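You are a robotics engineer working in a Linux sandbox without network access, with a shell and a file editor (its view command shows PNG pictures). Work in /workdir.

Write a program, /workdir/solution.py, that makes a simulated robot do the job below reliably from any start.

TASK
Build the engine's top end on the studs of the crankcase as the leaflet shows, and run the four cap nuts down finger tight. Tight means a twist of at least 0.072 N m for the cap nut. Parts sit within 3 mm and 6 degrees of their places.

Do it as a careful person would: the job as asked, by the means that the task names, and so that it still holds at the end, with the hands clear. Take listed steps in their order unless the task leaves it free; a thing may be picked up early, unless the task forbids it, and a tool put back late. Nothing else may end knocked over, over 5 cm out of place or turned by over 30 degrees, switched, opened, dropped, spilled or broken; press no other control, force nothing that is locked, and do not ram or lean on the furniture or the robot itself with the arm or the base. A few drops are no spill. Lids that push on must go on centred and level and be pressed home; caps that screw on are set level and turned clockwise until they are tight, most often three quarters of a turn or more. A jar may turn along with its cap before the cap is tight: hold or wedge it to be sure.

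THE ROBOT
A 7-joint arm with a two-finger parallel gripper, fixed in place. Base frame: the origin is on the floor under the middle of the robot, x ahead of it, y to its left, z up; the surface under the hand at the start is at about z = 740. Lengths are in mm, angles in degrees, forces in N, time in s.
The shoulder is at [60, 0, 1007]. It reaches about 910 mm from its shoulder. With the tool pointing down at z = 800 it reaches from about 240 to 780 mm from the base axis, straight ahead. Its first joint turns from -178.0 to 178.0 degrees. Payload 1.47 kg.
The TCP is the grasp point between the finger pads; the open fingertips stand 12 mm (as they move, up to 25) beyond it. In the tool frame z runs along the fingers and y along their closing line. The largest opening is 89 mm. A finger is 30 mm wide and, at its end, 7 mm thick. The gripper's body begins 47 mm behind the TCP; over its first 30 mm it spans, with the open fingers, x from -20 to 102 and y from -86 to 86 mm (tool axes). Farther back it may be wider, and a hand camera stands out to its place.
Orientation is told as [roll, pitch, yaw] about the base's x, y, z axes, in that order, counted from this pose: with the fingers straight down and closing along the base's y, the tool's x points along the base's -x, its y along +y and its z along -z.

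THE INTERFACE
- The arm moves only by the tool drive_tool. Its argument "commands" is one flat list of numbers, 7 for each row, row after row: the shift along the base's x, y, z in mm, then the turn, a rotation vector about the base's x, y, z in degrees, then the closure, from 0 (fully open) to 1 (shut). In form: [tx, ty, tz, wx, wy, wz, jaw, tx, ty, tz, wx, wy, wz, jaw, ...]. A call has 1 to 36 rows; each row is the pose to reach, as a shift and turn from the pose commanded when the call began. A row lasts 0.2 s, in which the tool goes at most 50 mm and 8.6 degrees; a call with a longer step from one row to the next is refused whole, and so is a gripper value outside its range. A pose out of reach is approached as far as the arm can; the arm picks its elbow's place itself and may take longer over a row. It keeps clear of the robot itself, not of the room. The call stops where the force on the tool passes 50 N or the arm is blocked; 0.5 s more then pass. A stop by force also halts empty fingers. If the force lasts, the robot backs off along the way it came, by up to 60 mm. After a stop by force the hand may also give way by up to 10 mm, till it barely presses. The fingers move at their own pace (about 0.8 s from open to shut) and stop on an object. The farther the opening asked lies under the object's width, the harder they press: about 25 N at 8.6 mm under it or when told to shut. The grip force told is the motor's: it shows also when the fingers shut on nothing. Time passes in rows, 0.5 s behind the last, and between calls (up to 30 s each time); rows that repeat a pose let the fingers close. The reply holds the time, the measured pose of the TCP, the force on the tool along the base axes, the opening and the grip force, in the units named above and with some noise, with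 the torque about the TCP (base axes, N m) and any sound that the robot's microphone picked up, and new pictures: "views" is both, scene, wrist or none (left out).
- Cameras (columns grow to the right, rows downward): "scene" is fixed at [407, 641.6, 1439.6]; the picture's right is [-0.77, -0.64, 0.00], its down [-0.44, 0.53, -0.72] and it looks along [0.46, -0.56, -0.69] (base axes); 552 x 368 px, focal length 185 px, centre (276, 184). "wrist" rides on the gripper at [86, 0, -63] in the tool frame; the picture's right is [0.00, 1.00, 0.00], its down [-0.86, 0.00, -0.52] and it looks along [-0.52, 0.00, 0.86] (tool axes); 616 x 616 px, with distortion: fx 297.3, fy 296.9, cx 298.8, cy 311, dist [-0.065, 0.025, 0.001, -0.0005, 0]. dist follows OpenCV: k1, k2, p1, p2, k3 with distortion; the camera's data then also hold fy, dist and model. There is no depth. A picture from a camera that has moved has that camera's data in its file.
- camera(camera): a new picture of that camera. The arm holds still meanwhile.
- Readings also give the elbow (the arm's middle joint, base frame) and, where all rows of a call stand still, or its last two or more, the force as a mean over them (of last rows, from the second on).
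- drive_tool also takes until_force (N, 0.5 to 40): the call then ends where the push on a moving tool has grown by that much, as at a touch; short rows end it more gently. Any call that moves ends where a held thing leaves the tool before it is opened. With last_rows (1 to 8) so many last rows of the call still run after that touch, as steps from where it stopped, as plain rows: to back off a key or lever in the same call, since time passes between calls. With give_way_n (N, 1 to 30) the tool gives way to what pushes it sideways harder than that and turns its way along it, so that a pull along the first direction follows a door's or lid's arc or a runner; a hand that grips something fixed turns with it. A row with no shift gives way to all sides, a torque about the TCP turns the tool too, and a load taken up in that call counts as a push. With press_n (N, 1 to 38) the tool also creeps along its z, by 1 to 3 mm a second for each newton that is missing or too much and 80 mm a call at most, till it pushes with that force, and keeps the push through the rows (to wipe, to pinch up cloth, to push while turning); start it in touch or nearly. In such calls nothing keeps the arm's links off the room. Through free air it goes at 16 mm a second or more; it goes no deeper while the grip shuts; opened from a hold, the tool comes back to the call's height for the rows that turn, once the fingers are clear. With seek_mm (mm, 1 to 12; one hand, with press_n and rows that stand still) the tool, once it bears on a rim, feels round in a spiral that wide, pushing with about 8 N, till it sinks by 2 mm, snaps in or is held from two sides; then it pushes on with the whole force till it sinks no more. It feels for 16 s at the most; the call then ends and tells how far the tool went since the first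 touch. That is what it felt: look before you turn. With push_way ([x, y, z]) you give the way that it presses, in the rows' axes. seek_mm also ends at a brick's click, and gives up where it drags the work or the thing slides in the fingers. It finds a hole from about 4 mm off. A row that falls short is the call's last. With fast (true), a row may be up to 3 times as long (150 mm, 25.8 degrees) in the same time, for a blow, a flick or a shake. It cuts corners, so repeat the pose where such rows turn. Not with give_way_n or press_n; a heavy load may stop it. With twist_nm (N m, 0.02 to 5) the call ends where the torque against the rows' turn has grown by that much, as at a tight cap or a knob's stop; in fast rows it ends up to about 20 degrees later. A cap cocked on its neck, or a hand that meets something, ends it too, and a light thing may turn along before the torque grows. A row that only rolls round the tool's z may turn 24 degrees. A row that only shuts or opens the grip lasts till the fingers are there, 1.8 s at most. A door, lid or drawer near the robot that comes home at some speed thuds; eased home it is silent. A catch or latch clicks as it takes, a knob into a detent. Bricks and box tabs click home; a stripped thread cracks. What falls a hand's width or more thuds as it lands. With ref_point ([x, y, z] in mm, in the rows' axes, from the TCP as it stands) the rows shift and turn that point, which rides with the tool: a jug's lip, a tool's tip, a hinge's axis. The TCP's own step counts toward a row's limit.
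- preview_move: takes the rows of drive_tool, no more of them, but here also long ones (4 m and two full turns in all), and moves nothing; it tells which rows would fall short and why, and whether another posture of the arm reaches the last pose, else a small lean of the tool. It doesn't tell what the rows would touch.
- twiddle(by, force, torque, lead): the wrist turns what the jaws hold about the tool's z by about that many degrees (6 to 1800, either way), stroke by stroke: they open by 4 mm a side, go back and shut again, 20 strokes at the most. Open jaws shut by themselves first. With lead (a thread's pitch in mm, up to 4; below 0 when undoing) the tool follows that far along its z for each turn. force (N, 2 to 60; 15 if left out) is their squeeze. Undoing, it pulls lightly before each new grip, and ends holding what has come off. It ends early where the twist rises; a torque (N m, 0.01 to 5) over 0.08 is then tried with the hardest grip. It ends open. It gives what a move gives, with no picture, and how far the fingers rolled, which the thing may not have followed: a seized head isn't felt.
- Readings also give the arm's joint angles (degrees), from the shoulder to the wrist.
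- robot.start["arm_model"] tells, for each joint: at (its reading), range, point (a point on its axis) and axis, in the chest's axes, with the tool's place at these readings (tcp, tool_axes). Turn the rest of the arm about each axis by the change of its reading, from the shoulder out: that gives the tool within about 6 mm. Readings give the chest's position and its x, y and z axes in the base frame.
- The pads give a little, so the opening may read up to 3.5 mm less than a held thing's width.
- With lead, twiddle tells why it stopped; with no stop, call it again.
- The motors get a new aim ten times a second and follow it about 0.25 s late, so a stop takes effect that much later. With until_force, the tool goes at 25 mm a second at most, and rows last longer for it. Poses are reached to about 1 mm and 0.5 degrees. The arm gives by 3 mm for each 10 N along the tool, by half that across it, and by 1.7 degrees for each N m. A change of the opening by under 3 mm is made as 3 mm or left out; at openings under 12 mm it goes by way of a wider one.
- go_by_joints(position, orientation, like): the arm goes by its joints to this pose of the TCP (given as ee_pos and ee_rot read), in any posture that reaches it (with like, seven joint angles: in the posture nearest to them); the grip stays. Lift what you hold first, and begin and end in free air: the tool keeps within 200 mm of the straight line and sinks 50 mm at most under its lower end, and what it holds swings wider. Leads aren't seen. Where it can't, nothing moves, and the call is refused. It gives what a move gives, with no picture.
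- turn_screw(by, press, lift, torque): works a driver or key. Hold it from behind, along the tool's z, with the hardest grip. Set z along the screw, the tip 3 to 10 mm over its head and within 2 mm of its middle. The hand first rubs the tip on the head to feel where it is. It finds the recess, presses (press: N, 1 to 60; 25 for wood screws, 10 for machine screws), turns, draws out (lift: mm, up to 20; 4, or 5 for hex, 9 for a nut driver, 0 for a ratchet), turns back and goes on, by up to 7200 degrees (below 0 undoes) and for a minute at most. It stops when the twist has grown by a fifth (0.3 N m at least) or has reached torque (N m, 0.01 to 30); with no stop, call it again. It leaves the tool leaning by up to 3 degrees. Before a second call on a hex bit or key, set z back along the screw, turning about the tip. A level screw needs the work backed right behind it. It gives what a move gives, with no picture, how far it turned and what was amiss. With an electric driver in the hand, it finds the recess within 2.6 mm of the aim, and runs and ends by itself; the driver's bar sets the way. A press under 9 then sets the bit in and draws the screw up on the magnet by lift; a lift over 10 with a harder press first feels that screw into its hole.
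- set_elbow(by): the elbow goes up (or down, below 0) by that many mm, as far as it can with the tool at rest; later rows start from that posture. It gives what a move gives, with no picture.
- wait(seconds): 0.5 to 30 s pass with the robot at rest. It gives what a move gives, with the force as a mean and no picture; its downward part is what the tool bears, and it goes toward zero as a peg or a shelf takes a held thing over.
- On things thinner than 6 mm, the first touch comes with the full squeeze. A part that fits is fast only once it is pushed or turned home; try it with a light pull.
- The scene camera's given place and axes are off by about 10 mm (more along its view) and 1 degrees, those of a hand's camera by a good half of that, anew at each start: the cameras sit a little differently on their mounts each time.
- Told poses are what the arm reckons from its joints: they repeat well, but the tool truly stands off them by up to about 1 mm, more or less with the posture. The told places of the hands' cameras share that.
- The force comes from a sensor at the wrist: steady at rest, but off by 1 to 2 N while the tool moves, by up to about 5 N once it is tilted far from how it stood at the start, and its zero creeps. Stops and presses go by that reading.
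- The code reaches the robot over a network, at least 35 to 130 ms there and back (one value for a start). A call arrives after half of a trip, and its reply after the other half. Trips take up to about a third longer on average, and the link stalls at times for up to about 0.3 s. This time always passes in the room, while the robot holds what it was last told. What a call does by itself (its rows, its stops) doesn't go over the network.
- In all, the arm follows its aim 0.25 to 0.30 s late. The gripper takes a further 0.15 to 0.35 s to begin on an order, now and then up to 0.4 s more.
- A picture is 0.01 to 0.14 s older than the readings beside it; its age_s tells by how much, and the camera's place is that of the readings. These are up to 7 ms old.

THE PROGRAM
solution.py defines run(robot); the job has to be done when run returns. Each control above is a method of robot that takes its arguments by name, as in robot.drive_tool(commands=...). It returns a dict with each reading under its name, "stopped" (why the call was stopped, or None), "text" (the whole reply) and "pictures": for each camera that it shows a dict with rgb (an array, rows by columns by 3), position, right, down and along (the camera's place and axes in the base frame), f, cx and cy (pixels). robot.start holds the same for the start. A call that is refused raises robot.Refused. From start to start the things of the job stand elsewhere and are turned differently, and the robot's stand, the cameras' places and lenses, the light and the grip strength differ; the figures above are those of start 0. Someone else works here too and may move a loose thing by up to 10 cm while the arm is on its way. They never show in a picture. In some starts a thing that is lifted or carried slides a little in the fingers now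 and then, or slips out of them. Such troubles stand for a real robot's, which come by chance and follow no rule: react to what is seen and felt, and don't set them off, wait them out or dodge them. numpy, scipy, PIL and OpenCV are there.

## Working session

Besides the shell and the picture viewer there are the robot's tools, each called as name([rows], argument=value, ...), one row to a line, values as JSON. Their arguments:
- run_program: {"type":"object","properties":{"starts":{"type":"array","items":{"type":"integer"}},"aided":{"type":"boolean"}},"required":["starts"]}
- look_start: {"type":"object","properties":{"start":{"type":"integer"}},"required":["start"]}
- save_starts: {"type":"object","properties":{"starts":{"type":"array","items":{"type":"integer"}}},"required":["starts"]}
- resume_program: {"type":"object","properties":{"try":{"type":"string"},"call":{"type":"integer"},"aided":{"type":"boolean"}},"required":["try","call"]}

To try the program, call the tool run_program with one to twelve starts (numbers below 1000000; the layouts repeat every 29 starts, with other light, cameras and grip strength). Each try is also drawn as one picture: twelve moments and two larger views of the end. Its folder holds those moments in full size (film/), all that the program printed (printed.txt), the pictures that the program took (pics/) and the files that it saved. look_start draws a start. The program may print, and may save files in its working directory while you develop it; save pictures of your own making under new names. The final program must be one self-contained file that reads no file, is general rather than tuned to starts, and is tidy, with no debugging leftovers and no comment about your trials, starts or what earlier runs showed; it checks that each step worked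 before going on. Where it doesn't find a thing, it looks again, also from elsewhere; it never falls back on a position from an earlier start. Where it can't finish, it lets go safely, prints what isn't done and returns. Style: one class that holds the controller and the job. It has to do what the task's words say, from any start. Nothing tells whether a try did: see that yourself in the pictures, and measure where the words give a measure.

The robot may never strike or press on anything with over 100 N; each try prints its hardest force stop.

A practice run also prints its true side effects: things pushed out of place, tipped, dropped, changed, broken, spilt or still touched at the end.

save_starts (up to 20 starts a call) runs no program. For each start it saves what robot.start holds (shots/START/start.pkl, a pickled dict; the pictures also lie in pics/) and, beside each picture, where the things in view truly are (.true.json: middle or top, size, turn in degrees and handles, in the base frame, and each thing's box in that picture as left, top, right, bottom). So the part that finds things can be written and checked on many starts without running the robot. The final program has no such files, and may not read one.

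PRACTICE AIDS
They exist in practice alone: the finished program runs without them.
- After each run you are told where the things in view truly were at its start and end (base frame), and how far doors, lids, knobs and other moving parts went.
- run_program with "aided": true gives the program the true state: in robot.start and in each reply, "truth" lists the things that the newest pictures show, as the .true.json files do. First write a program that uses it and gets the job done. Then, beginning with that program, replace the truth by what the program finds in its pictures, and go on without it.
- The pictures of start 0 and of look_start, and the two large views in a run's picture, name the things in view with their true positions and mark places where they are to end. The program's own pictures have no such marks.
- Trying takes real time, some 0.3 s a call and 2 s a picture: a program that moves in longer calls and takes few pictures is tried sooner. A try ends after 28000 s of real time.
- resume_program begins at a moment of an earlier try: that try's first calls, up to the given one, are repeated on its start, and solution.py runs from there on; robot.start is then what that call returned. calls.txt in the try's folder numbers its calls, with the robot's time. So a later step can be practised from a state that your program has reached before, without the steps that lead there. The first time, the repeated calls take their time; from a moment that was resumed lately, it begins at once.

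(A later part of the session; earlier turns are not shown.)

run_program(starts=[10,11,12,13,14,15,16,17,19], aided=true)

```text
start 10: the program ran to its end; ended at 68 s after 31 calls; force stops 0; side effects: none; picture: runs/011_start10/film.png
truly, at the start (base frame, mm): new cylinder barrel middle [502.0, 76.0, 778.0], turned 162.0 degrees; new cylinder head middle [639.0, 150.0, 766.0], turned 144.0 degrees; finned cam cover middle [627.0, 332.0, 752.0], turned -61.0 degrees; base gasket middle [114.0, 417.0, 753.0], turned -49.0 degrees; fire ring gasket middle [198.0, 491.0, 753.0], turned -49.0 degrees; cover gasket middle [282.0, 565.0, 753.0], turned -49.0 degrees; hollow dowel middle [425.0, 564.0, 748.0], turned -113.0 degrees; hollow dowel middle [377.0, 618.0, 748.0], turned 44.0 degrees; hollow dowel middle [519.0, 203.0, 748.0], turned -73.0 degrees; new camshaft middle [158.0, 269.0, 755.0], turned 126.0 degrees; cap nut middle [265.0, 542.0, 762.0], turned -165.0 degrees; cap nut middle [181.0, 396.0, 752.0], turned -99.0 degrees; cap nut middle [140.0, 472.0, 748.0], turned 34.0 degrees; cap nut middle [365.0, 259.0, 748.0], turned 72.0 degrees; gasket rest middle [198.0, 491.0, 746.0], turned -49.0 degrees
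truly, at the end (base frame, mm): new cylinder barrel middle [502.0, 76.0, 778.0], turned 162.0 degrees; new cylinder head middle [639.0, 150.0, 766.0], turned 144.0 degrees; finned cam cover middle [627.0, 332.0, 752.0], turned -61.0 degrees; base gasket middle [114.0, 417.0, 753.0], turned -49.0 degrees; fire ring gasket middle [198.0, 491.0, 753.0], turned -49.0 degrees; cover gasket middle [282.0, 565.0, 753.0], turned -49.0 degrees; hollow dowel middle [425.0, 564.0, 748.0], turned -113.0 degrees; hollow dowel middle [377.0, 618.0, 748.0], turned 44.0 degrees; hollow dowel middle [519.0, 203.0, 748.0], turned -73.0 degrees; hollow dowel middle [537.0, 373.0, 748.0], turned 175.0 degrees; new camshaft middle [158.0, 269.0, 755.0], turned 126.0 degrees; cap nut middle [265.0, 542.0, 762.0], turned -165.0 degrees; cap nut middle [365.0, 259.0, 748.0], turned 72.0 degrees; dowel block middle [278.0, 230.0, 749.0], turned -47.0 degrees; gasket rest middle [198.0, 491.0, 746.0], turned -49.0 degrees; top end leaflet middle [758.0, 474.0, 873.0], turned -45.0 degrees
truly, parts that move: brown mailer left inner wall turns from 90 (shut) to 0 (open) degrees: 0 at the start, 0 to 0 on the way, 0 at the end; brown mailer left wall top turns from 90 (shut) to 0 (open) degrees: 0 at the start, 0 to 0 on the way, 0 at the end

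start 11: the program crashed; ended at 0 s after 1 calls; force stops 0; side effects: none; picture: runs/011_start11/film.png
truly, at the start (base frame, mm): new cylinder barrel middle [43.0, -480.0, 778.0], turned -139.0 degrees; new cylinder head middle [212.0, -445.0, 766.0], turned -16.0 degrees; finned cam cover middle [322.0, -563.0, 752.0], turned -39.0 degrees; base gasket middle [399.0, -56.0, 753.0], turned -131.0 degrees; fire ring gasket middle [484.0, -128.0, 753.0], turned -131.0 degrees; cover gasket middle [569.0, -201.0, 753.0], turned -131.0 degrees; hollow dowel middle [515.0, -467.0, 748.0], turned -127.0 degrees; hollow dowel middle [398.0, -465.0, 748.0], turned -154.0 degrees; hollow dowel middle [549.0, -416.0, 748.0], turned 78.0 degrees; hollow dowel middle [442.0, -427.0, 748.0], turned 131.0 degrees; new camshaft middle [486.0, -271.0, 755.0], turned -141.0 degrees; cap nut middle [399.0, -47.0, 748.0], turned -100.0 degrees; cap nut middle [555.0, -181.0, 762.0], turned 134.0 degrees; cap nut middle [244.0, -303.0, 748.0], turned -138.0 degrees; cap nut middle [511.0, -92.0, 762.0], turned 95.0 degrees
truly, at the end (base frame, mm): new cylinder barrel middle [43.0, -480.0, 778.0], turned -139.0 degrees; new cylinder head middle [212.0, -445.0, 766.0], turned -16.0 degrees; finned cam cover middle [322.0, -563.0, 752.0], turned -39.0 degrees; base gasket middle [399.0, -56.0, 753.0], turned -131.0 degrees; fire ring gasket middle [484.0, -128.0, 753.0], turned -131.0 degrees; cover gasket middle [569.0, -201.0, 753.0], turned -131.0 degrees; hollow dowel middle [515.0, -467.0, 748.0], turned -127.0 degrees; hollow dowel middle [398.0, -465.0, 748.0], turned -154.0 degrees; hollow dowel middle [549.0, -416.0, 748.0], turned 78.0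 degrees; hollow dowel middle [442.0, -427.0, 748.0], turned 131.0 degrees; new camshaft middle [486.0, -271.0, 755.0], turned -141.0 degrees; cap nut middle [399.0, -47.0, 748.0], turned -100.0 degrees; cap nut middle [555.0, -181.0, 762.0], turned 134.0 degrees; cap nut middle [244.0, -303.0, 748.0], turned -138.0 degrees; cap nut middle [511.0, -92.0, 762.0], turned 95.0 degrees
Traceback (most recent call last):
  File "solution.py", line 307, in run
    shot('start'); S=b.shoulder*[1,1,0]
    ~~~~^^^^^^^^^
  File "solution.py", line 299, in shot
    v=b.snap(); v.tag=tag; v.q=b.joints; V.append(v)
  File "solution.py", line 188, in snap
    picture = self.pause(views="wrist")["pictures"]["wrist"]
              ~~~~~~~~~~^^^^^^^^^^^^^^^
  File "solution.py", line 177, in pause
    return self.drive(np.zeros((rows, 6)), **options)
           ~~~~~~~~~~^^^^^^^^^^^^^^^^^^^^^^^^^^^^^^^^
  File "solution.py", line 174, in drive
    return self.read(self.robot.drive_tool(commands=commands, **options))
                     ~~~~~~~~~~~~~~~~~~~~~^^^^^^^^^^^^^^^^^^^^^^^^^^^^^^
Refused: -0.0011261261261261701 is not a number from 0 to 1

start 12: the program ran to its end; ended at 63 s after 31 calls; force stops 0; side effects: none; picture: runs/011_start12/film.png
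truly, at the start (base frame, mm): new cylinder barrel middle [734.0, -267.0, 778.0], turned 53.0 degrees; new cylinder head middle [796.0, -115.0, 766.0], turned 94.0 degrees; finned cam cover middle [855.0, 58.0, 752.0], turned 132.0 degrees; base gasket middle [362.0, 146.0, 753.0], turned -44.0 degrees; fire ring gasket middle [441.0, 226.0, 753.0], turned -44.0 degrees; cover gasket middle [519.0, 306.0, 753.0], turned -44.0 degrees; hollow dowel middle [617.0, -54.0, 748.0], turned -128.0 degrees; hollow dowel middle [294.0, 89.0, 748.0], turned 140.0 degrees; hollow dowel middle [492.0, 128.0, 748.0], turned 102.0 degrees; new camshaft middle [645.0, -177.0, 755.0], turned -47.0 degrees; cap nut middle [494.0, 318.0, 746.0], turned -163.0 degrees; cap nut middle [679.0, 165.0, 748.0], turned 63.0 degrees; cap nut middle [559.0, -179.0, 748.0], turned -27.0 degrees; cap nut middle [614.0, -112.0, 760.0], turned -107.0 degrees; gasket rest middle [441.0, 225.0, 746.0], turned -44.0 degrees
truly, at the end (base frame, mm): new cylinder barrel middle [734.0, -267.0, 778.0], turned 53.0 degrees; new cylinder head middle [796.0, -115.0, 766.0], turned 94.0 degrees; finned cam cover middle [855.0, 58.0, 752.0], turned 132.0 degrees; base gasket middle [362.0, 146.0, 753.0], turned -44.0 degrees; fire ring gasket middle [441.0, 226.0, 753.0], turned -44.0 degrees; cover gasket middle [519.0, 306.0, 753.0], turned -44.0 degrees; hollow dowel middle [617.0, -54.0, 748.0], turned -128.0 degrees; hollow dowel middle [721.0, 121.0, 748.0], turned 101.0 degrees; hollow dowel middle [492.0, 128.0, 748.0], turned 102.0 degrees; new camshaft middle [645.0, -177.0, 755.0], turned -47.0 degrees; cap nut middle [494.0, 318.0, 746.0], turned -163.0 degrees; cap nut middle [679.0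, 165.0, 748.0], turned 63.0 degrees; cap nut middle [559.0, -179.0, 748.0], turned -27.0 degrees; cap nut middle [614.0, -112.0, 760.0], turned -107.0 degrees; dowel block middle [511.0, -45.0, 749.0], turned -45.0 degrees; gasket rest middle [441.0, 225.0, 746.0], turned -44.0 degrees
truly, parts that move: brown mailer left inner wall turns from 90 (shut) to 0 (open) degrees: 0 at the start, 0 to 0 on the way, 0 at the end

start 13: the program crashed; ended at 0 s after 1 calls; force stops 0; side effects: none; picture: runs/011_start13/film.png
truly, at the start (base frame, mm): new cylinder barrel middle [602.0, 189.0, 778.0], turned -61.0 degrees; new cylinder head middle [719.0, 284.0, 766.0], turned -49.0 degrees; finned cam cover middle [560.0, 452.0, 752.0], turned 122.0 degrees; base gasket middle [127.0, 488.0, 753.0], turned -45.0 degrees; fire ring gasket middle [206.0, 568.0, 753.0], turned -45.0 degrees; cover gasket middle [285.0, 647.0, 753.0], turned -45.0 degrees; hollow dowel middle [460.0, 556.0, 748.0], turned 72.0 degrees; hollow dowel middle [285.0, 496.0, 748.0], turned 33.0 degrees; hollow dowel middle [554.0, 319.0, 748.0], turned 60.0 degrees; new camshaft middle [216.0, 438.0, 761.0], turned -111.0 degrees; cap nut middle [330.0, 519.0, 748.0], turned -60.0 degrees; cap nut middle [346.0, 320.0, 760.0], turned 141.0 degrees; cap nut middle [551.0, 354.0, 746.0], turned -39.0 degrees; spark plug box middle [629.0, 28.0, 750.0], turned 39.0 degrees
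truly, at the end (base frame, mm): new cylinder barrel middle [602.0, 189.0, 778.0], turned -61.0 degrees; new cylinder head middle [719.0, 284.0, 766.0], turned -49.0 degrees; finned cam cover middle [560.0, 452.0, 752.0], turned 122.0 degrees; base gasket middle [127.0, 488.0, 753.0], turned -45.0 degrees; fire ring gasket middle [206.0, 568.0, 753.0], turned -45.0 degrees; cover gasket middle [285.0, 647.0, 753.0], turned -45.0 degrees; hollow dowel middle [460.0, 556.0, 748.0], turned 72.0 degrees; hollow dowel middle [285.0, 496.0, 748.0], turned 33.0 degrees; hollow dowel middle [554.0, 319.0, 748.0], turned 60.0 degrees; new camshaft middle [216.0, 438.0, 761.0], turned -111.0 degrees; cap nut middle [330.0, 519.0, 748.0], turned -60.0 degrees; cap nut middle [346.0, 320.0, 760.0], turned 141.0 degrees; cap nut middle [551.0, 354.0, 746.0], turned -39.0 degrees; spark plug box middle [629.0, 28.0, 750.0], turned 39.0 degrees
Traceback (most recent call last):
  File "solution.py", line 307, in run
    shot('start'); S=b.shoulder*[1,1,0]
    ~~~~^^^^^^^^^
  File "solution.py", line 299, in shot
    v=b.snap(); v.tag=tag; v.q=b.joints; V.append(v)
  File "solution.py", line 188, in snap
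    picture = self.pause(views="wrist")["pictures"]["wrist"]
              ~~~~~~~~~~^^^^^^^^^^^^^^^
  File "solution.py", line 177, in pause
    return self.drive(np.zeros((rows, 6)), **options)
           ~~~~~~~~~~^^^^^^^^^^^^^^^^^^^^^^^^^^^^^^^^
  File "solution.py", line 174, in drive
    return self.read(self.robot.drive_tool(commands=commands, **options))
                     ~~~~~~~~~~~~~~~~~~~~~^^^^^^^^^^^^^^^^^^^^^^^^^^^^^^
Refused: -0.0011261261261261701 is not a number from 0 to 1

start 14: the program ran to its end; ended at 62 s after 31 calls; force stops 0; side effects: none; picture: runs/011_start14/film.png
truly, at the start (base frame, mm): new cylinder barrel middle [347.0, 169.0, 778.0], turned 9.0 degrees; new cylinder head middle [582.0, 134.0, 766.0], turned 20.0 degrees; finned cam cover middle [659.0, 296.0, 752.0], turned -79.0 degrees; base gasket middle [335.0, 655.0, 753.0], turned -90.0 degrees; fire ring gasket middle [447.0, 654.0, 753.0], turned -90.0 degrees; cover gasket middle [559.0, 653.0, 753.0], turned -90.0 degrees; hollow dowel middle [443.0, 552.0, 748.0], turned 56.0 degrees; hollow dowel middle [512.0, 237.0, 748.0], turned -42.0 degrees; hollow dowel middle [394.0, 267.0, 748.0], turned 75.0 degrees; new camshaft middle [307.0, 318.0, 767.0], turned -98.0 degrees; cap nut middle [360.0, 249.0, 746.0], turned -87.0 degrees; cap nut middle [431.0, 284.0, 748.0], turned -90.0 degrees; cap nut middle [295.0, 591.0, 748.0], turned -163.0 degrees; dowel block middle [330.0, 407.0, 749.0], turned -90.0 degrees
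truly, at the end (base frame, mm): new cylinder barrel middle [347.0, 169.0, 778.0], turned 9.0 degrees; new cylinder head middle [582.0, 134.0, 766.0], turned 20.0 degrees; finned cam cover middle [659.0, 296.0, 752.0], turned -79.0 degrees; base gasket middle [335.0, 655.0, 753.0], turned -90.0 degrees; fire ring gasket middle [447.0, 654.0, 753.0], turned -90.0 degrees; cover gasket middle [559.0, 653.0, 753.0], turned -90.0 degrees; hollow dowel middle [443.0, 552.0, 748.0], turned 56.0 degrees; hollow dowel middle [585.0, 470.0, 748.0], turned -123.0 degrees; hollow dowel middle [512.0, 237.0, 748.0], turned -42.0 degrees; hollow dowel middle [394.0, 267.0, 748.0], turned 75.0 degrees; new camshaft middle [307.0, 318.0, 767.0], turned -98.0 degrees; cap nut middle [557.0, 668.0, 746.0], turned -164.0 degrees; cap nut middle [360.0, 249.0, 746.0], turned -87.0 degrees; cap nut middle [431.0, 284.0, 748.0], turned -90.0 degrees; cap nut middle [295.0, 591.0, 748.0], turned -163.0 degrees; dowel block middle [330.0, 407.0, 749.0], turned -90.0 degrees
truly, parts that move: brown mailer left inner wall turns from 90 (shut) to 0 (open) degrees: 0 at the start, 0 to 0 on the way, 0 at the end

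start 15: the program crashed; ended at 0 s after 1 calls; force stops 0; side effects: none; picture: runs/011_start15/film.png
truly, at the start (base frame, mm): new cylinder barrel middle [469.0, 74.0, 778.0], turned -47.0 degrees; new cylinder head middle [587.0, 171.0, 766.0], turned -68.0 degrees; finned cam cover middle [702.0, 276.0, 752.0], turned 123.0 degrees; base gasket middle [180.0, 466.0, 753.0], turned -46.0 degrees; fire ring gasket middle [260.0, 544.0, 753.0], turned -46.0 degrees; cover gasket middle [340.0, 623.0, 753.0], turned -46.0 degrees; hollow dowel middle [514.0, 519.0, 748.0], turned -35.0 degrees; hollow dowel middle [438.0, 222.0, 748.0], turned -110.0 degrees; hollow dowel middle [254.0, 388.0, 748.0], turned -173.0 degrees; new camshaft middle [363.0, 188.0, 767.0], turned -47.0 degrees; cap nut middle [310.0, 412.0, 748.0], turned 123.0 degrees; cap nut middle [502.0, 240.0, 748.0], turned -74.0 degrees; cap nut middle [354.0, 594.0, 748.0], turned 78.0 degrees; cap nut middle [222.0, 473.0, 762.0], turned 99.0 degrees; dowel block middle [286.0, 236.0, 749.0], turned -50.0 degrees
truly, at the end (base frame, mm): new cylinder barrel middle [469.0, 74.0, 778.0], turned -47.0 degrees; new cylinder head middle [587.0, 171.0, 766.0], turned -68.0 degrees; finned cam cover middle [702.0, 276.0, 752.0], turned 123.0 degrees; base gasket middle [180.0, 466.0, 753.0], turned -46.0 degrees; fire ring gasket middle [260.0, 544.0, 753.0], turned -46.0 degrees; cover gasket middle [340.0, 623.0, 753.0], turned -46.0 degrees; hollow dowel middle [514.0, 519.0, 748.0], turned -35.0 degrees; hollow dowel middle [438.0, 222.0, 748.0], turned -110.0 degrees; hollow dowel middle [254.0, 388.0, 748.0], turned -173.0 degrees; new camshaft middle [363.0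, 188.0, 767.0], turned -47.0 degrees; cap nut middle [310.0, 412.0, 748.0], turned 123.0 degrees; cap nut middle [502.0, 240.0, 748.0], turned -74.0 degrees; cap nut middle [354.0, 594.0, 748.0], turned 78.0 degrees; cap nut middle [222.0, 473.0, 762.0], turned 99.0 degrees; dowel block middle [286.0, 236.0, 749.0], turned -50.0 degrees
Traceback (most recent call last):
  File "solution.py", line 307, in run
    shot('start'); S=b.shoulder*[1,1,0]
    ~~~~^^^^^^^^^
  File "solution.py", line 299, in shot
    v=b.snap(); v.tag=tag; v.q=b.joints; V.append(v)
  File "solution.py", line 188, in snap
    picture = self.pause(views="wrist")["pictures"]["wrist"]
              ~~~~~~~~~~^^^^^^^^^^^^^^^
  File "solution.py", line 177, in pause
    return self.drive(np.zeros((rows, 6)), **options)
           ~~~~~~~~~~^^^^^^^^^^^^^^^^^^^^^^^^^^^^^^^^
  File "solution.py", line 174, in drive
    return self.read(self.robot.drive_tool(commands=commands, **options))
                     ~~~~~~~~~~~~~~~~~~~~~^^^^^^^^^^^^^^^^^^^^^^^^^^^^^^
Refused: -0.0011261261261261701 is not a number from 0 to 1

start 16: the program ran to its end; ended at 69 s after 31 calls; force stops 0; side effects: none; picture: runs/011_start16/film.png
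truly, at the start (base frame, mm): new cylinder barrel middle [394.0, -177.0, 778.0], turned -107.0 degrees; new cylinder head middle [527.0, -153.0, 766.0], turned -77.0 degrees; finned cam cover middle [647.0, -94.0, 752.0], turned 79.0 degrees; base gasket middle [351.0, 316.0, 753.0], turned -91.0 degrees; fire ring gasket middle [463.0, 313.0, 753.0], turned -91.0 degrees; cover gasket middle [577.0, 311.0, 753.0], turned -92.0 degrees; hollow dowel middle [652.0, 165.0, 748.0], turned -18.0 degrees; hollow dowel middle [312.0, 182.0, 748.0], turned -146.0 degrees; hollow dowel middle [640.0, 86.0, 748.0], turned -163.0 degrees; hollow dowel middle [652.0, 53.0, 748.0], turned 88.0 degrees; new camshaft middle [497.0, 207.0, 755.0], turned -137.0 degrees; cap nut middle [582.0, 313.0, 746.0], turned 41.0 degrees; cap nut middle [373.0, 60.0, 760.0], turned 151.0 degrees; cap nut middle [391.0, -274.0, 748.0], turned 53.0 degrees; spark plug box middle [415.0, -375.0, 750.0], turned -6.0 degrees
truly, at the end (base frame, mm): new cylinder barrel middle [394.0, -177.0, 778.0], turned -107.0 degrees; new cylinder head middle [527.0, -153.0, 766.0], turned -77.0 degrees; finned cam cover middle [647.0, -94.0, 752.0], turned 79.0 degrees; base gasket middle [351.0, 316.0, 753.0], turned -91.0 degrees; fire ring gasket middle [463.0, 313.0, 753.0], turned -91.0 degrees; cover gasket middle [577.0, 311.0, 753.0], turned -92.0 degrees; hollow dowel middle [652.0, 165.0, 748.0], turned -18.0 degrees; hollow dowel middle [640.0, 86.0, 748.0], turned -163.0 degrees; new camshaft middle [497.0, 207.0, 755.0], turned -137.0 degrees; cap nut middle [582.0, 313.0, 746.0], turned 41.0 degrees; cap nut middle [373.0, 60.0, 760.0], turned 151.0 degrees; dowel block middle [380.0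, 57.0, 749.0], turned -90.0 degrees; top end leaflet middle [846.0, -54.0, 873.0], turned -100.0 degrees; gasket rest middle [463.0, 313.0, 746.0], turned -91.0 degrees
truly, parts that move: brown mailer left inner wall turns from 90 (shut) to 0 (open) degrees: 0 at the start, 0 to 0 on the way, 0 at the end; brown mailer left wall top turns from 90 (shut) to 0 (open) degrees: 0 at the start, 0 to 0 on the way, 0 at the end

start 17: the program ran to its end; ended at 61 s after 31 calls; force stops 0; side effects: none; picture: runs/011_start17/film.png
truly, at the start (base frame, mm): new cylinder barrel middle [709.0, -127.0, 778.0], turned -38.0 degrees; new cylinder head middle [815.0, -43.0, 766.0], turned 118.0 degrees; finned cam cover middle [878.0, 125.0, 752.0], turned 148.0 degrees; base gasket middle [343.0, 291.0, 753.0], turned -46.0 degrees; fire ring gasket middle [424.0, 368.0, 753.0], turned -46.0 degrees; cover gasket middle [505.0, 445.0, 753.0], turned -46.0 degrees; hollow dowel middle [632.0, -43.0, 748.0], turned 34.0 degrees; hollow dowel middle [473.0, 282.0, 748.0], turned -125.0 degrees; hollow dowel middle [690.0, 100.0, 748.0], turned -126.0 degrees; new camshaft middle [484.0, 30.0, 755.0], turned 135.0 degrees; cap nut middle [601.0, -41.0, 747.0], turned -126.0 degrees; cap nut middle [347.0, 247.0, 762.0], turned -166.0 degrees; cap nut middle [621.0, 376.0, 748.0], turned -179.0 degrees; cap nut middle [481.0, 419.0, 762.0], turned -170.0 degrees; gasket rest middle [424.0, 367.0, 746.0], turned -46.0 degrees; dowel block middle [511.0, 97.0, 749.0], turned -45.0 degrees
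truly, at the end (base frame, mm): new cylinder barrel middle [709.0, -127.0, 778.0], turned -38.0 degrees; new cylinder head middle [815.0, -43.0, 766.0], turned 118.0 degrees; finned cam cover middle [878.0, 125.0, 752.0], turned 148.0 degrees; base gasket middle [343.0, 291.0, 753.0], turned -46.0 degrees; fire ring gasket middle [424.0, 368.0, 753.0], turned -46.0 degrees; cover gasket middle [505.0, 445.0, 753.0], turned -46.0 degrees; hollow dowel middle [632.0, -43.0, 748.0], turned 34.0 degrees; hollow dowel middle [473.0, 282.0, 748.0], turned -125.0 degrees; hollow dowel middle [723.0, 247.0, 748.0], turned 26.0 degrees; hollow dowel middle [690.0, 100.0, 748.0], turned -126.0 degrees; new camshaft middle [484.0, 30.0, 755.0], turned 135.0 degrees; cap nut middle [601.0, -41.0, 747.0], turned -126.0 degrees; cap nut middle [621.0, 376.0, 748.0], turned -179.0 degrees; cap nut middle [481.0, 419.0, 762.0], turned -170.0 degrees; dowel block middle [511.0, 97.0, 749.0], turned -45.0 degrees; gasket rest middle [424.0, 367.0, 746.0], turned -46.0 degrees
truly, parts that move: brown mailer left inner wall turns from 90 (shut) to 0 (open) degrees: 0 at the start, 0 to 0 on the way, 0 at the end

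start 19: the program ran to its end; ended at 63 s after 31 calls; force stops 0; side effects: none; picture: runs/011_start19/film.png
truly, at the start (base frame, mm): new cylinder barrel middle [361.0, 260.0, 778.0], turned 29.0 degrees; new cylinder head middle [461.0, 373.0, 766.0], turned -48.0 degrees; finned cam cover middle [511.0, 513.0, 752.0], turned -42.0 degrees; base gasket middle [-14.0, 639.0, 753.0], turned -50.0 degrees; fire ring gasket middle [72.0, 711.0, 753.0], turned -50.0 degrees; cover gasket middle [158.0, 783.0, 753.0], turned -50.0 degrees; hollow dowel middle [407.0, 481.0, 748.0], turned 58.0 degrees; hollow dowel middle [387.0, 458.0, 748.0], turned 84.0 degrees; hollow dowel middle [453.0, 702.0, 748.0], turned 117.0 degrees; hollow dowel middle [348.0, 396.0, 748.0], turned -159.0 degrees; new camshaft middle [341.0, 662.0, 755.0], turned -25.0 degrees; cap nut middle [221.0, 302.0, 748.0], turned -60.0 degrees; cap nut middle [140.0, 631.0, 748.0], turned -134.0 degrees; cap nut middle [248.0, 740.0, 748.0], turned 40.0 degrees; cap nut middle [-34.0, 546.0, 748.0], turned 34.0 degrees; dowel block middle [158.0, 450.0, 749.0], turned -45.0 degrees
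truly, at the end (base frame, mm): new cylinder barrel middle [361.0, 260.0, 778.0], turned 29.0 degrees; new cylinder head middle [461.0, 373.0, 766.0], turned -48.0 degrees; finned cam cover middle [511.0, 513.0, 752.0], turned -42.0 degrees; base gasket middle [-14.0, 639.0, 753.0], turned -50.0 degrees; fire ring gasket middle [72.0, 711.0, 753.0], turned -50.0 degrees; cover gasket middle [158.0, 783.0, 753.0], turned -50.0 degrees; hollow dowel middle [407.0, 481.0, 748.0], turned 58.0 degrees; hollow dowel middle [387.0, 458.0, 748.0], turned 84.0 degrees; hollow dowel middle [453.0, 702.0, 748.0], turned 117.0 degrees; hollow dowel middle [348.0, 396.0, 748.0], turned -159.0 degrees; new camshaft middle [341.0, 662.0, 755.0], turned -25.0 degrees; cap nut middle [221.0, 302.0, 748.0], turned -60.0 degrees; cap nut middle [140.0, 631.0, 748.0], turned -134.0 degrees; cap nut middle [248.0, 740.0, 748.0], turned 40.0 degrees; dowel block middle [158.0, 450.0, 749.0], turned -45.0 degrees; gasket rest middle [72.0, 711.0, 746.0], turned -50.0 degrees
truly, parts that move: brown mailer left inner wall turns from 90 (shut) to 0 (open) degrees: 0 at the start, 0 to 0 on the way, 0 at the end; brown mailer left wall top turns from 90 (shut) to 0 (open) degrees: 0 at the start, 0 to 0 on the way, 0 at the end
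```

```bash
cd /workdir; grep -h "^cal\|False\|refus" runs/01[01]*/log.txt
```

```text
cal 2856 [-0.34418116 -2.89489264 -1.53407634] [-0.09383828  0.03949062 -0.61762742]
refused it found no way there; nothing moved
False [ 97.7 -29.8   1.9 123.8  15.5  67.7 -39.4]
cal 3376 [ 3.88973603  2.24985161 -3.42236258] [ 0.1193975  -0.51188378 -0.13712618]
cal 3230 [-6.43027411 -4.22848299 -7.75237191] [ 0.28412937 -0.13467369 -0.93992997]
cal 4776 [ 4.60436331 -3.58950299 -6.15646776] [ 0.36102676 -0.42256617 -0.51860092]
cal 3361 [ 3.38935646 -1.36013861 -0.70003939] [ 0.10152532 -0.13046124  0.30763049]
cal 3675 [0.06011681 0.17477404 5.36319944] [-0.36866862  0.20186928 -0.2604451 ]
cal 3302 [-4.04375653 -2.28253975  5.31875662] [-0.04724074 -0.6743667  -0.03896248]
cal 3359 [ 2.0818315  -0.17365551  4.90990838] [ 0.056486    0.15704474 -0.50668784]
cal 3098 [-6.03824618 -3.71272346 -5.71674719] [ 0.24548348 -0.49336349 -0.29199519]
cal 3403 [-6.37104585  3.41009248 -9.01142807] [ 0.49626101 -0.08881272 -0.19346037]
cal 2768 [1.93194236 4.47041219 9.13946476] [-0.13687393 -0.85574711  0.172082  ]
cal 4032 [ -1.50742378   0.3871269  -12.96711844] [-0.72474039  0.27761528  0.04460025]
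cal 3356 [ 2.96053909 -1.06501812  0.23224094] [-0.01942302 -0.04141596 -0.1245837 ]
cal 3545 [-0.68913766 -1.03230069  3.8475614 ] [-0.13270479 -0.04355156  0.19271596]
```

```bash
cd /workdir && ls && cat mk.sh && cat src/00_head.py src/10_init.py
```

```text
__pycache__
base_dev.py
cal0.npy
cal0.py
dev
lib.py
m2.py
m3.py
meas.py
mk.sh
mont.py
pics
runs
shots
solution.py
src
start0
t1.py
v
vis_dev.py
#!/bin/bash
cd /workdir; cat src/[0-9]*.py > lib.py; cp lib.py solution.py
for f in "$@"; do cat dev/$f >> solution.py; done
python3 -m py_compile solution.py
"""Builds an engine's top end on the studs of its crankcase.

Lengths are in mm and angles in degrees. A pose is a 4 x 4 matrix. A part's frame
has its origin on the cylinder's axis in its top face, x away from the chain
tunnel and z up; the engine's frame is the same, on the crankcase's deck.
"""
import itertools
from types import SimpleNamespace as Record

import cv2
import numpy as np
from scipy.optimize import least_squares
from scipy.spatial.transform import Rotation

UP = np.array([0.0, 0.0, 1.0])
TOOL_DOWN = np.diag([-1.0, 1.0, -1.0])
FULL_OPEN = 88.8
CAMERA_PITCH = 31.2


def unit(v):
    v = np.asarray(v, float)
    return v / np.maximum(np.linalg.norm(v, axis=-1, keepdims=True), 1e-9)


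def spin(vector):
    """Rotation matrix of a rotation vector."""
    return cv2.Rodrigues(np.radians(np.asarray(vector, float)))[0]


def turn_of(matrix):
    """Rotation vector of a rotation matrix."""
    return Rotation.from_matrix(matrix[:3, :3]).as_rotvec(degrees=True)


def pose(position=(0, 0, 0), rotation=None):
    result = np.eye(4)
    result[:3, 3] = position
    if rotation is not None:
        result[:3, :3] = rotation
    return result


def flat(x, y, z, yaw=0.0):
    return pose((x, y, z), spin((0, 0, yaw)))


def inverse(frame):
    return pose(-frame[:3, :3].T @ frame[:3, 3], frame[:3, :3].T)


def carry(frame, points):
    return np.asarray(points, float) @ frame[:3, :3].T + frame[:3, 3]


def shifted(frame, shift):
    return pose(frame[:3, 3] + shift, frame[:3, :3])


def heading(vector):
    return np.degrees(np.arctan2(vector[1], vector[0]))


def bearing(angle):
    return np.array([np.cos(np.radians(angle)), np.sin(np.radians(angle)), 0.0])


def wrap(angle):
    return (angle + 180.0) % 360.0 - 180.0


def angle_between(a, b):
    return np.degrees(np.arccos(np.clip(unit(a) @ unit(b), -1, 1)))


def attitude(side, lean=0.0, roll=0.0):
    """Tool axes with the camera toward the heading `side` and the hand leaning that way."""
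    return spin((0, 0, side + 180)) @ spin((0, -lean, 0)) @ spin((roll, 0, 0)) @ TOOL_DOWN


def tip_reach(width):
    """How far the fingertips stand beyond the TCP; they move on an arc."""
    swing = 35.5 - (FULL_OPEN - width) / 2
    return np.sqrt(55.0 ** 2 - swing ** 2) - 30.0


def corners(low, high):
    return np.array(list(itertools.product(*zip(low, high))), float)


def hand_pieces(width):
    """The hand as hexahedra in the tool frame: four corners at each of two levels."""
    def prism(x0, y0, z0, x1, y1, z1):
        return np.array([[x, y, z] for xs, ys, z in ((x0, y0, z0), (x1, y1, z1))
                         for x in xs for y in ys], float)

    tip, half = tip_reach(width), width / 2
    finger = [prism((-15, 15), (half, half + 7), tip, (-15, 15), (half, half + 7), tip - 15),
              prism((-16, 16), (half, half + 10), tip - 15, (-16, 16), (half, half + 11), tip - 38),
              prism((-16, 16), (half + 2, half + 20), tip - 38, (-16, 16), (half + 2, half + 30), tip - 55),
              prism((-8, 8), (half + 5, half + 36), tip - 55, (-8, 8), (25, half + 42), tip - 80)]
    body = [prism((-20, 29), (-49, 49), -47, (-38, 38), (-45, 45), -150),
            prism((-58, -20), (-17, 17), -77, (-58, -20), (-17, 17), -116),
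            prism((80, 100), (-20, 20), -52, (72, 110), (-20, 20), -75),
            prism((60, 110), (-20, 20), -75, (30, 90), (-20, 20), -115)]
    return finger + [piece * (1, -1, 1) for piece in finger] + body


class TopEndBuilder:
    """The controller and the job."""

    def __init__(self, robot):
        self.robot = robot
        start = robot.start
        self.read(start)
        self.jaw = 1 - self.width / FULL_OPEN
        model = start["arm_model"]
        chest = np.array(start["chest position"])
        self.arm = Record(at=np.array(model["at"]), limits=np.array(model["range"]),
                          points=np.array(model["point"]) + chest, axes=unit(model["axis"]),
                          tool=self.tool.copy())
        self.shoulder = self.arm.points[0]
        self.mount = None
        self.bench = 740.0
        self.engine = None
```

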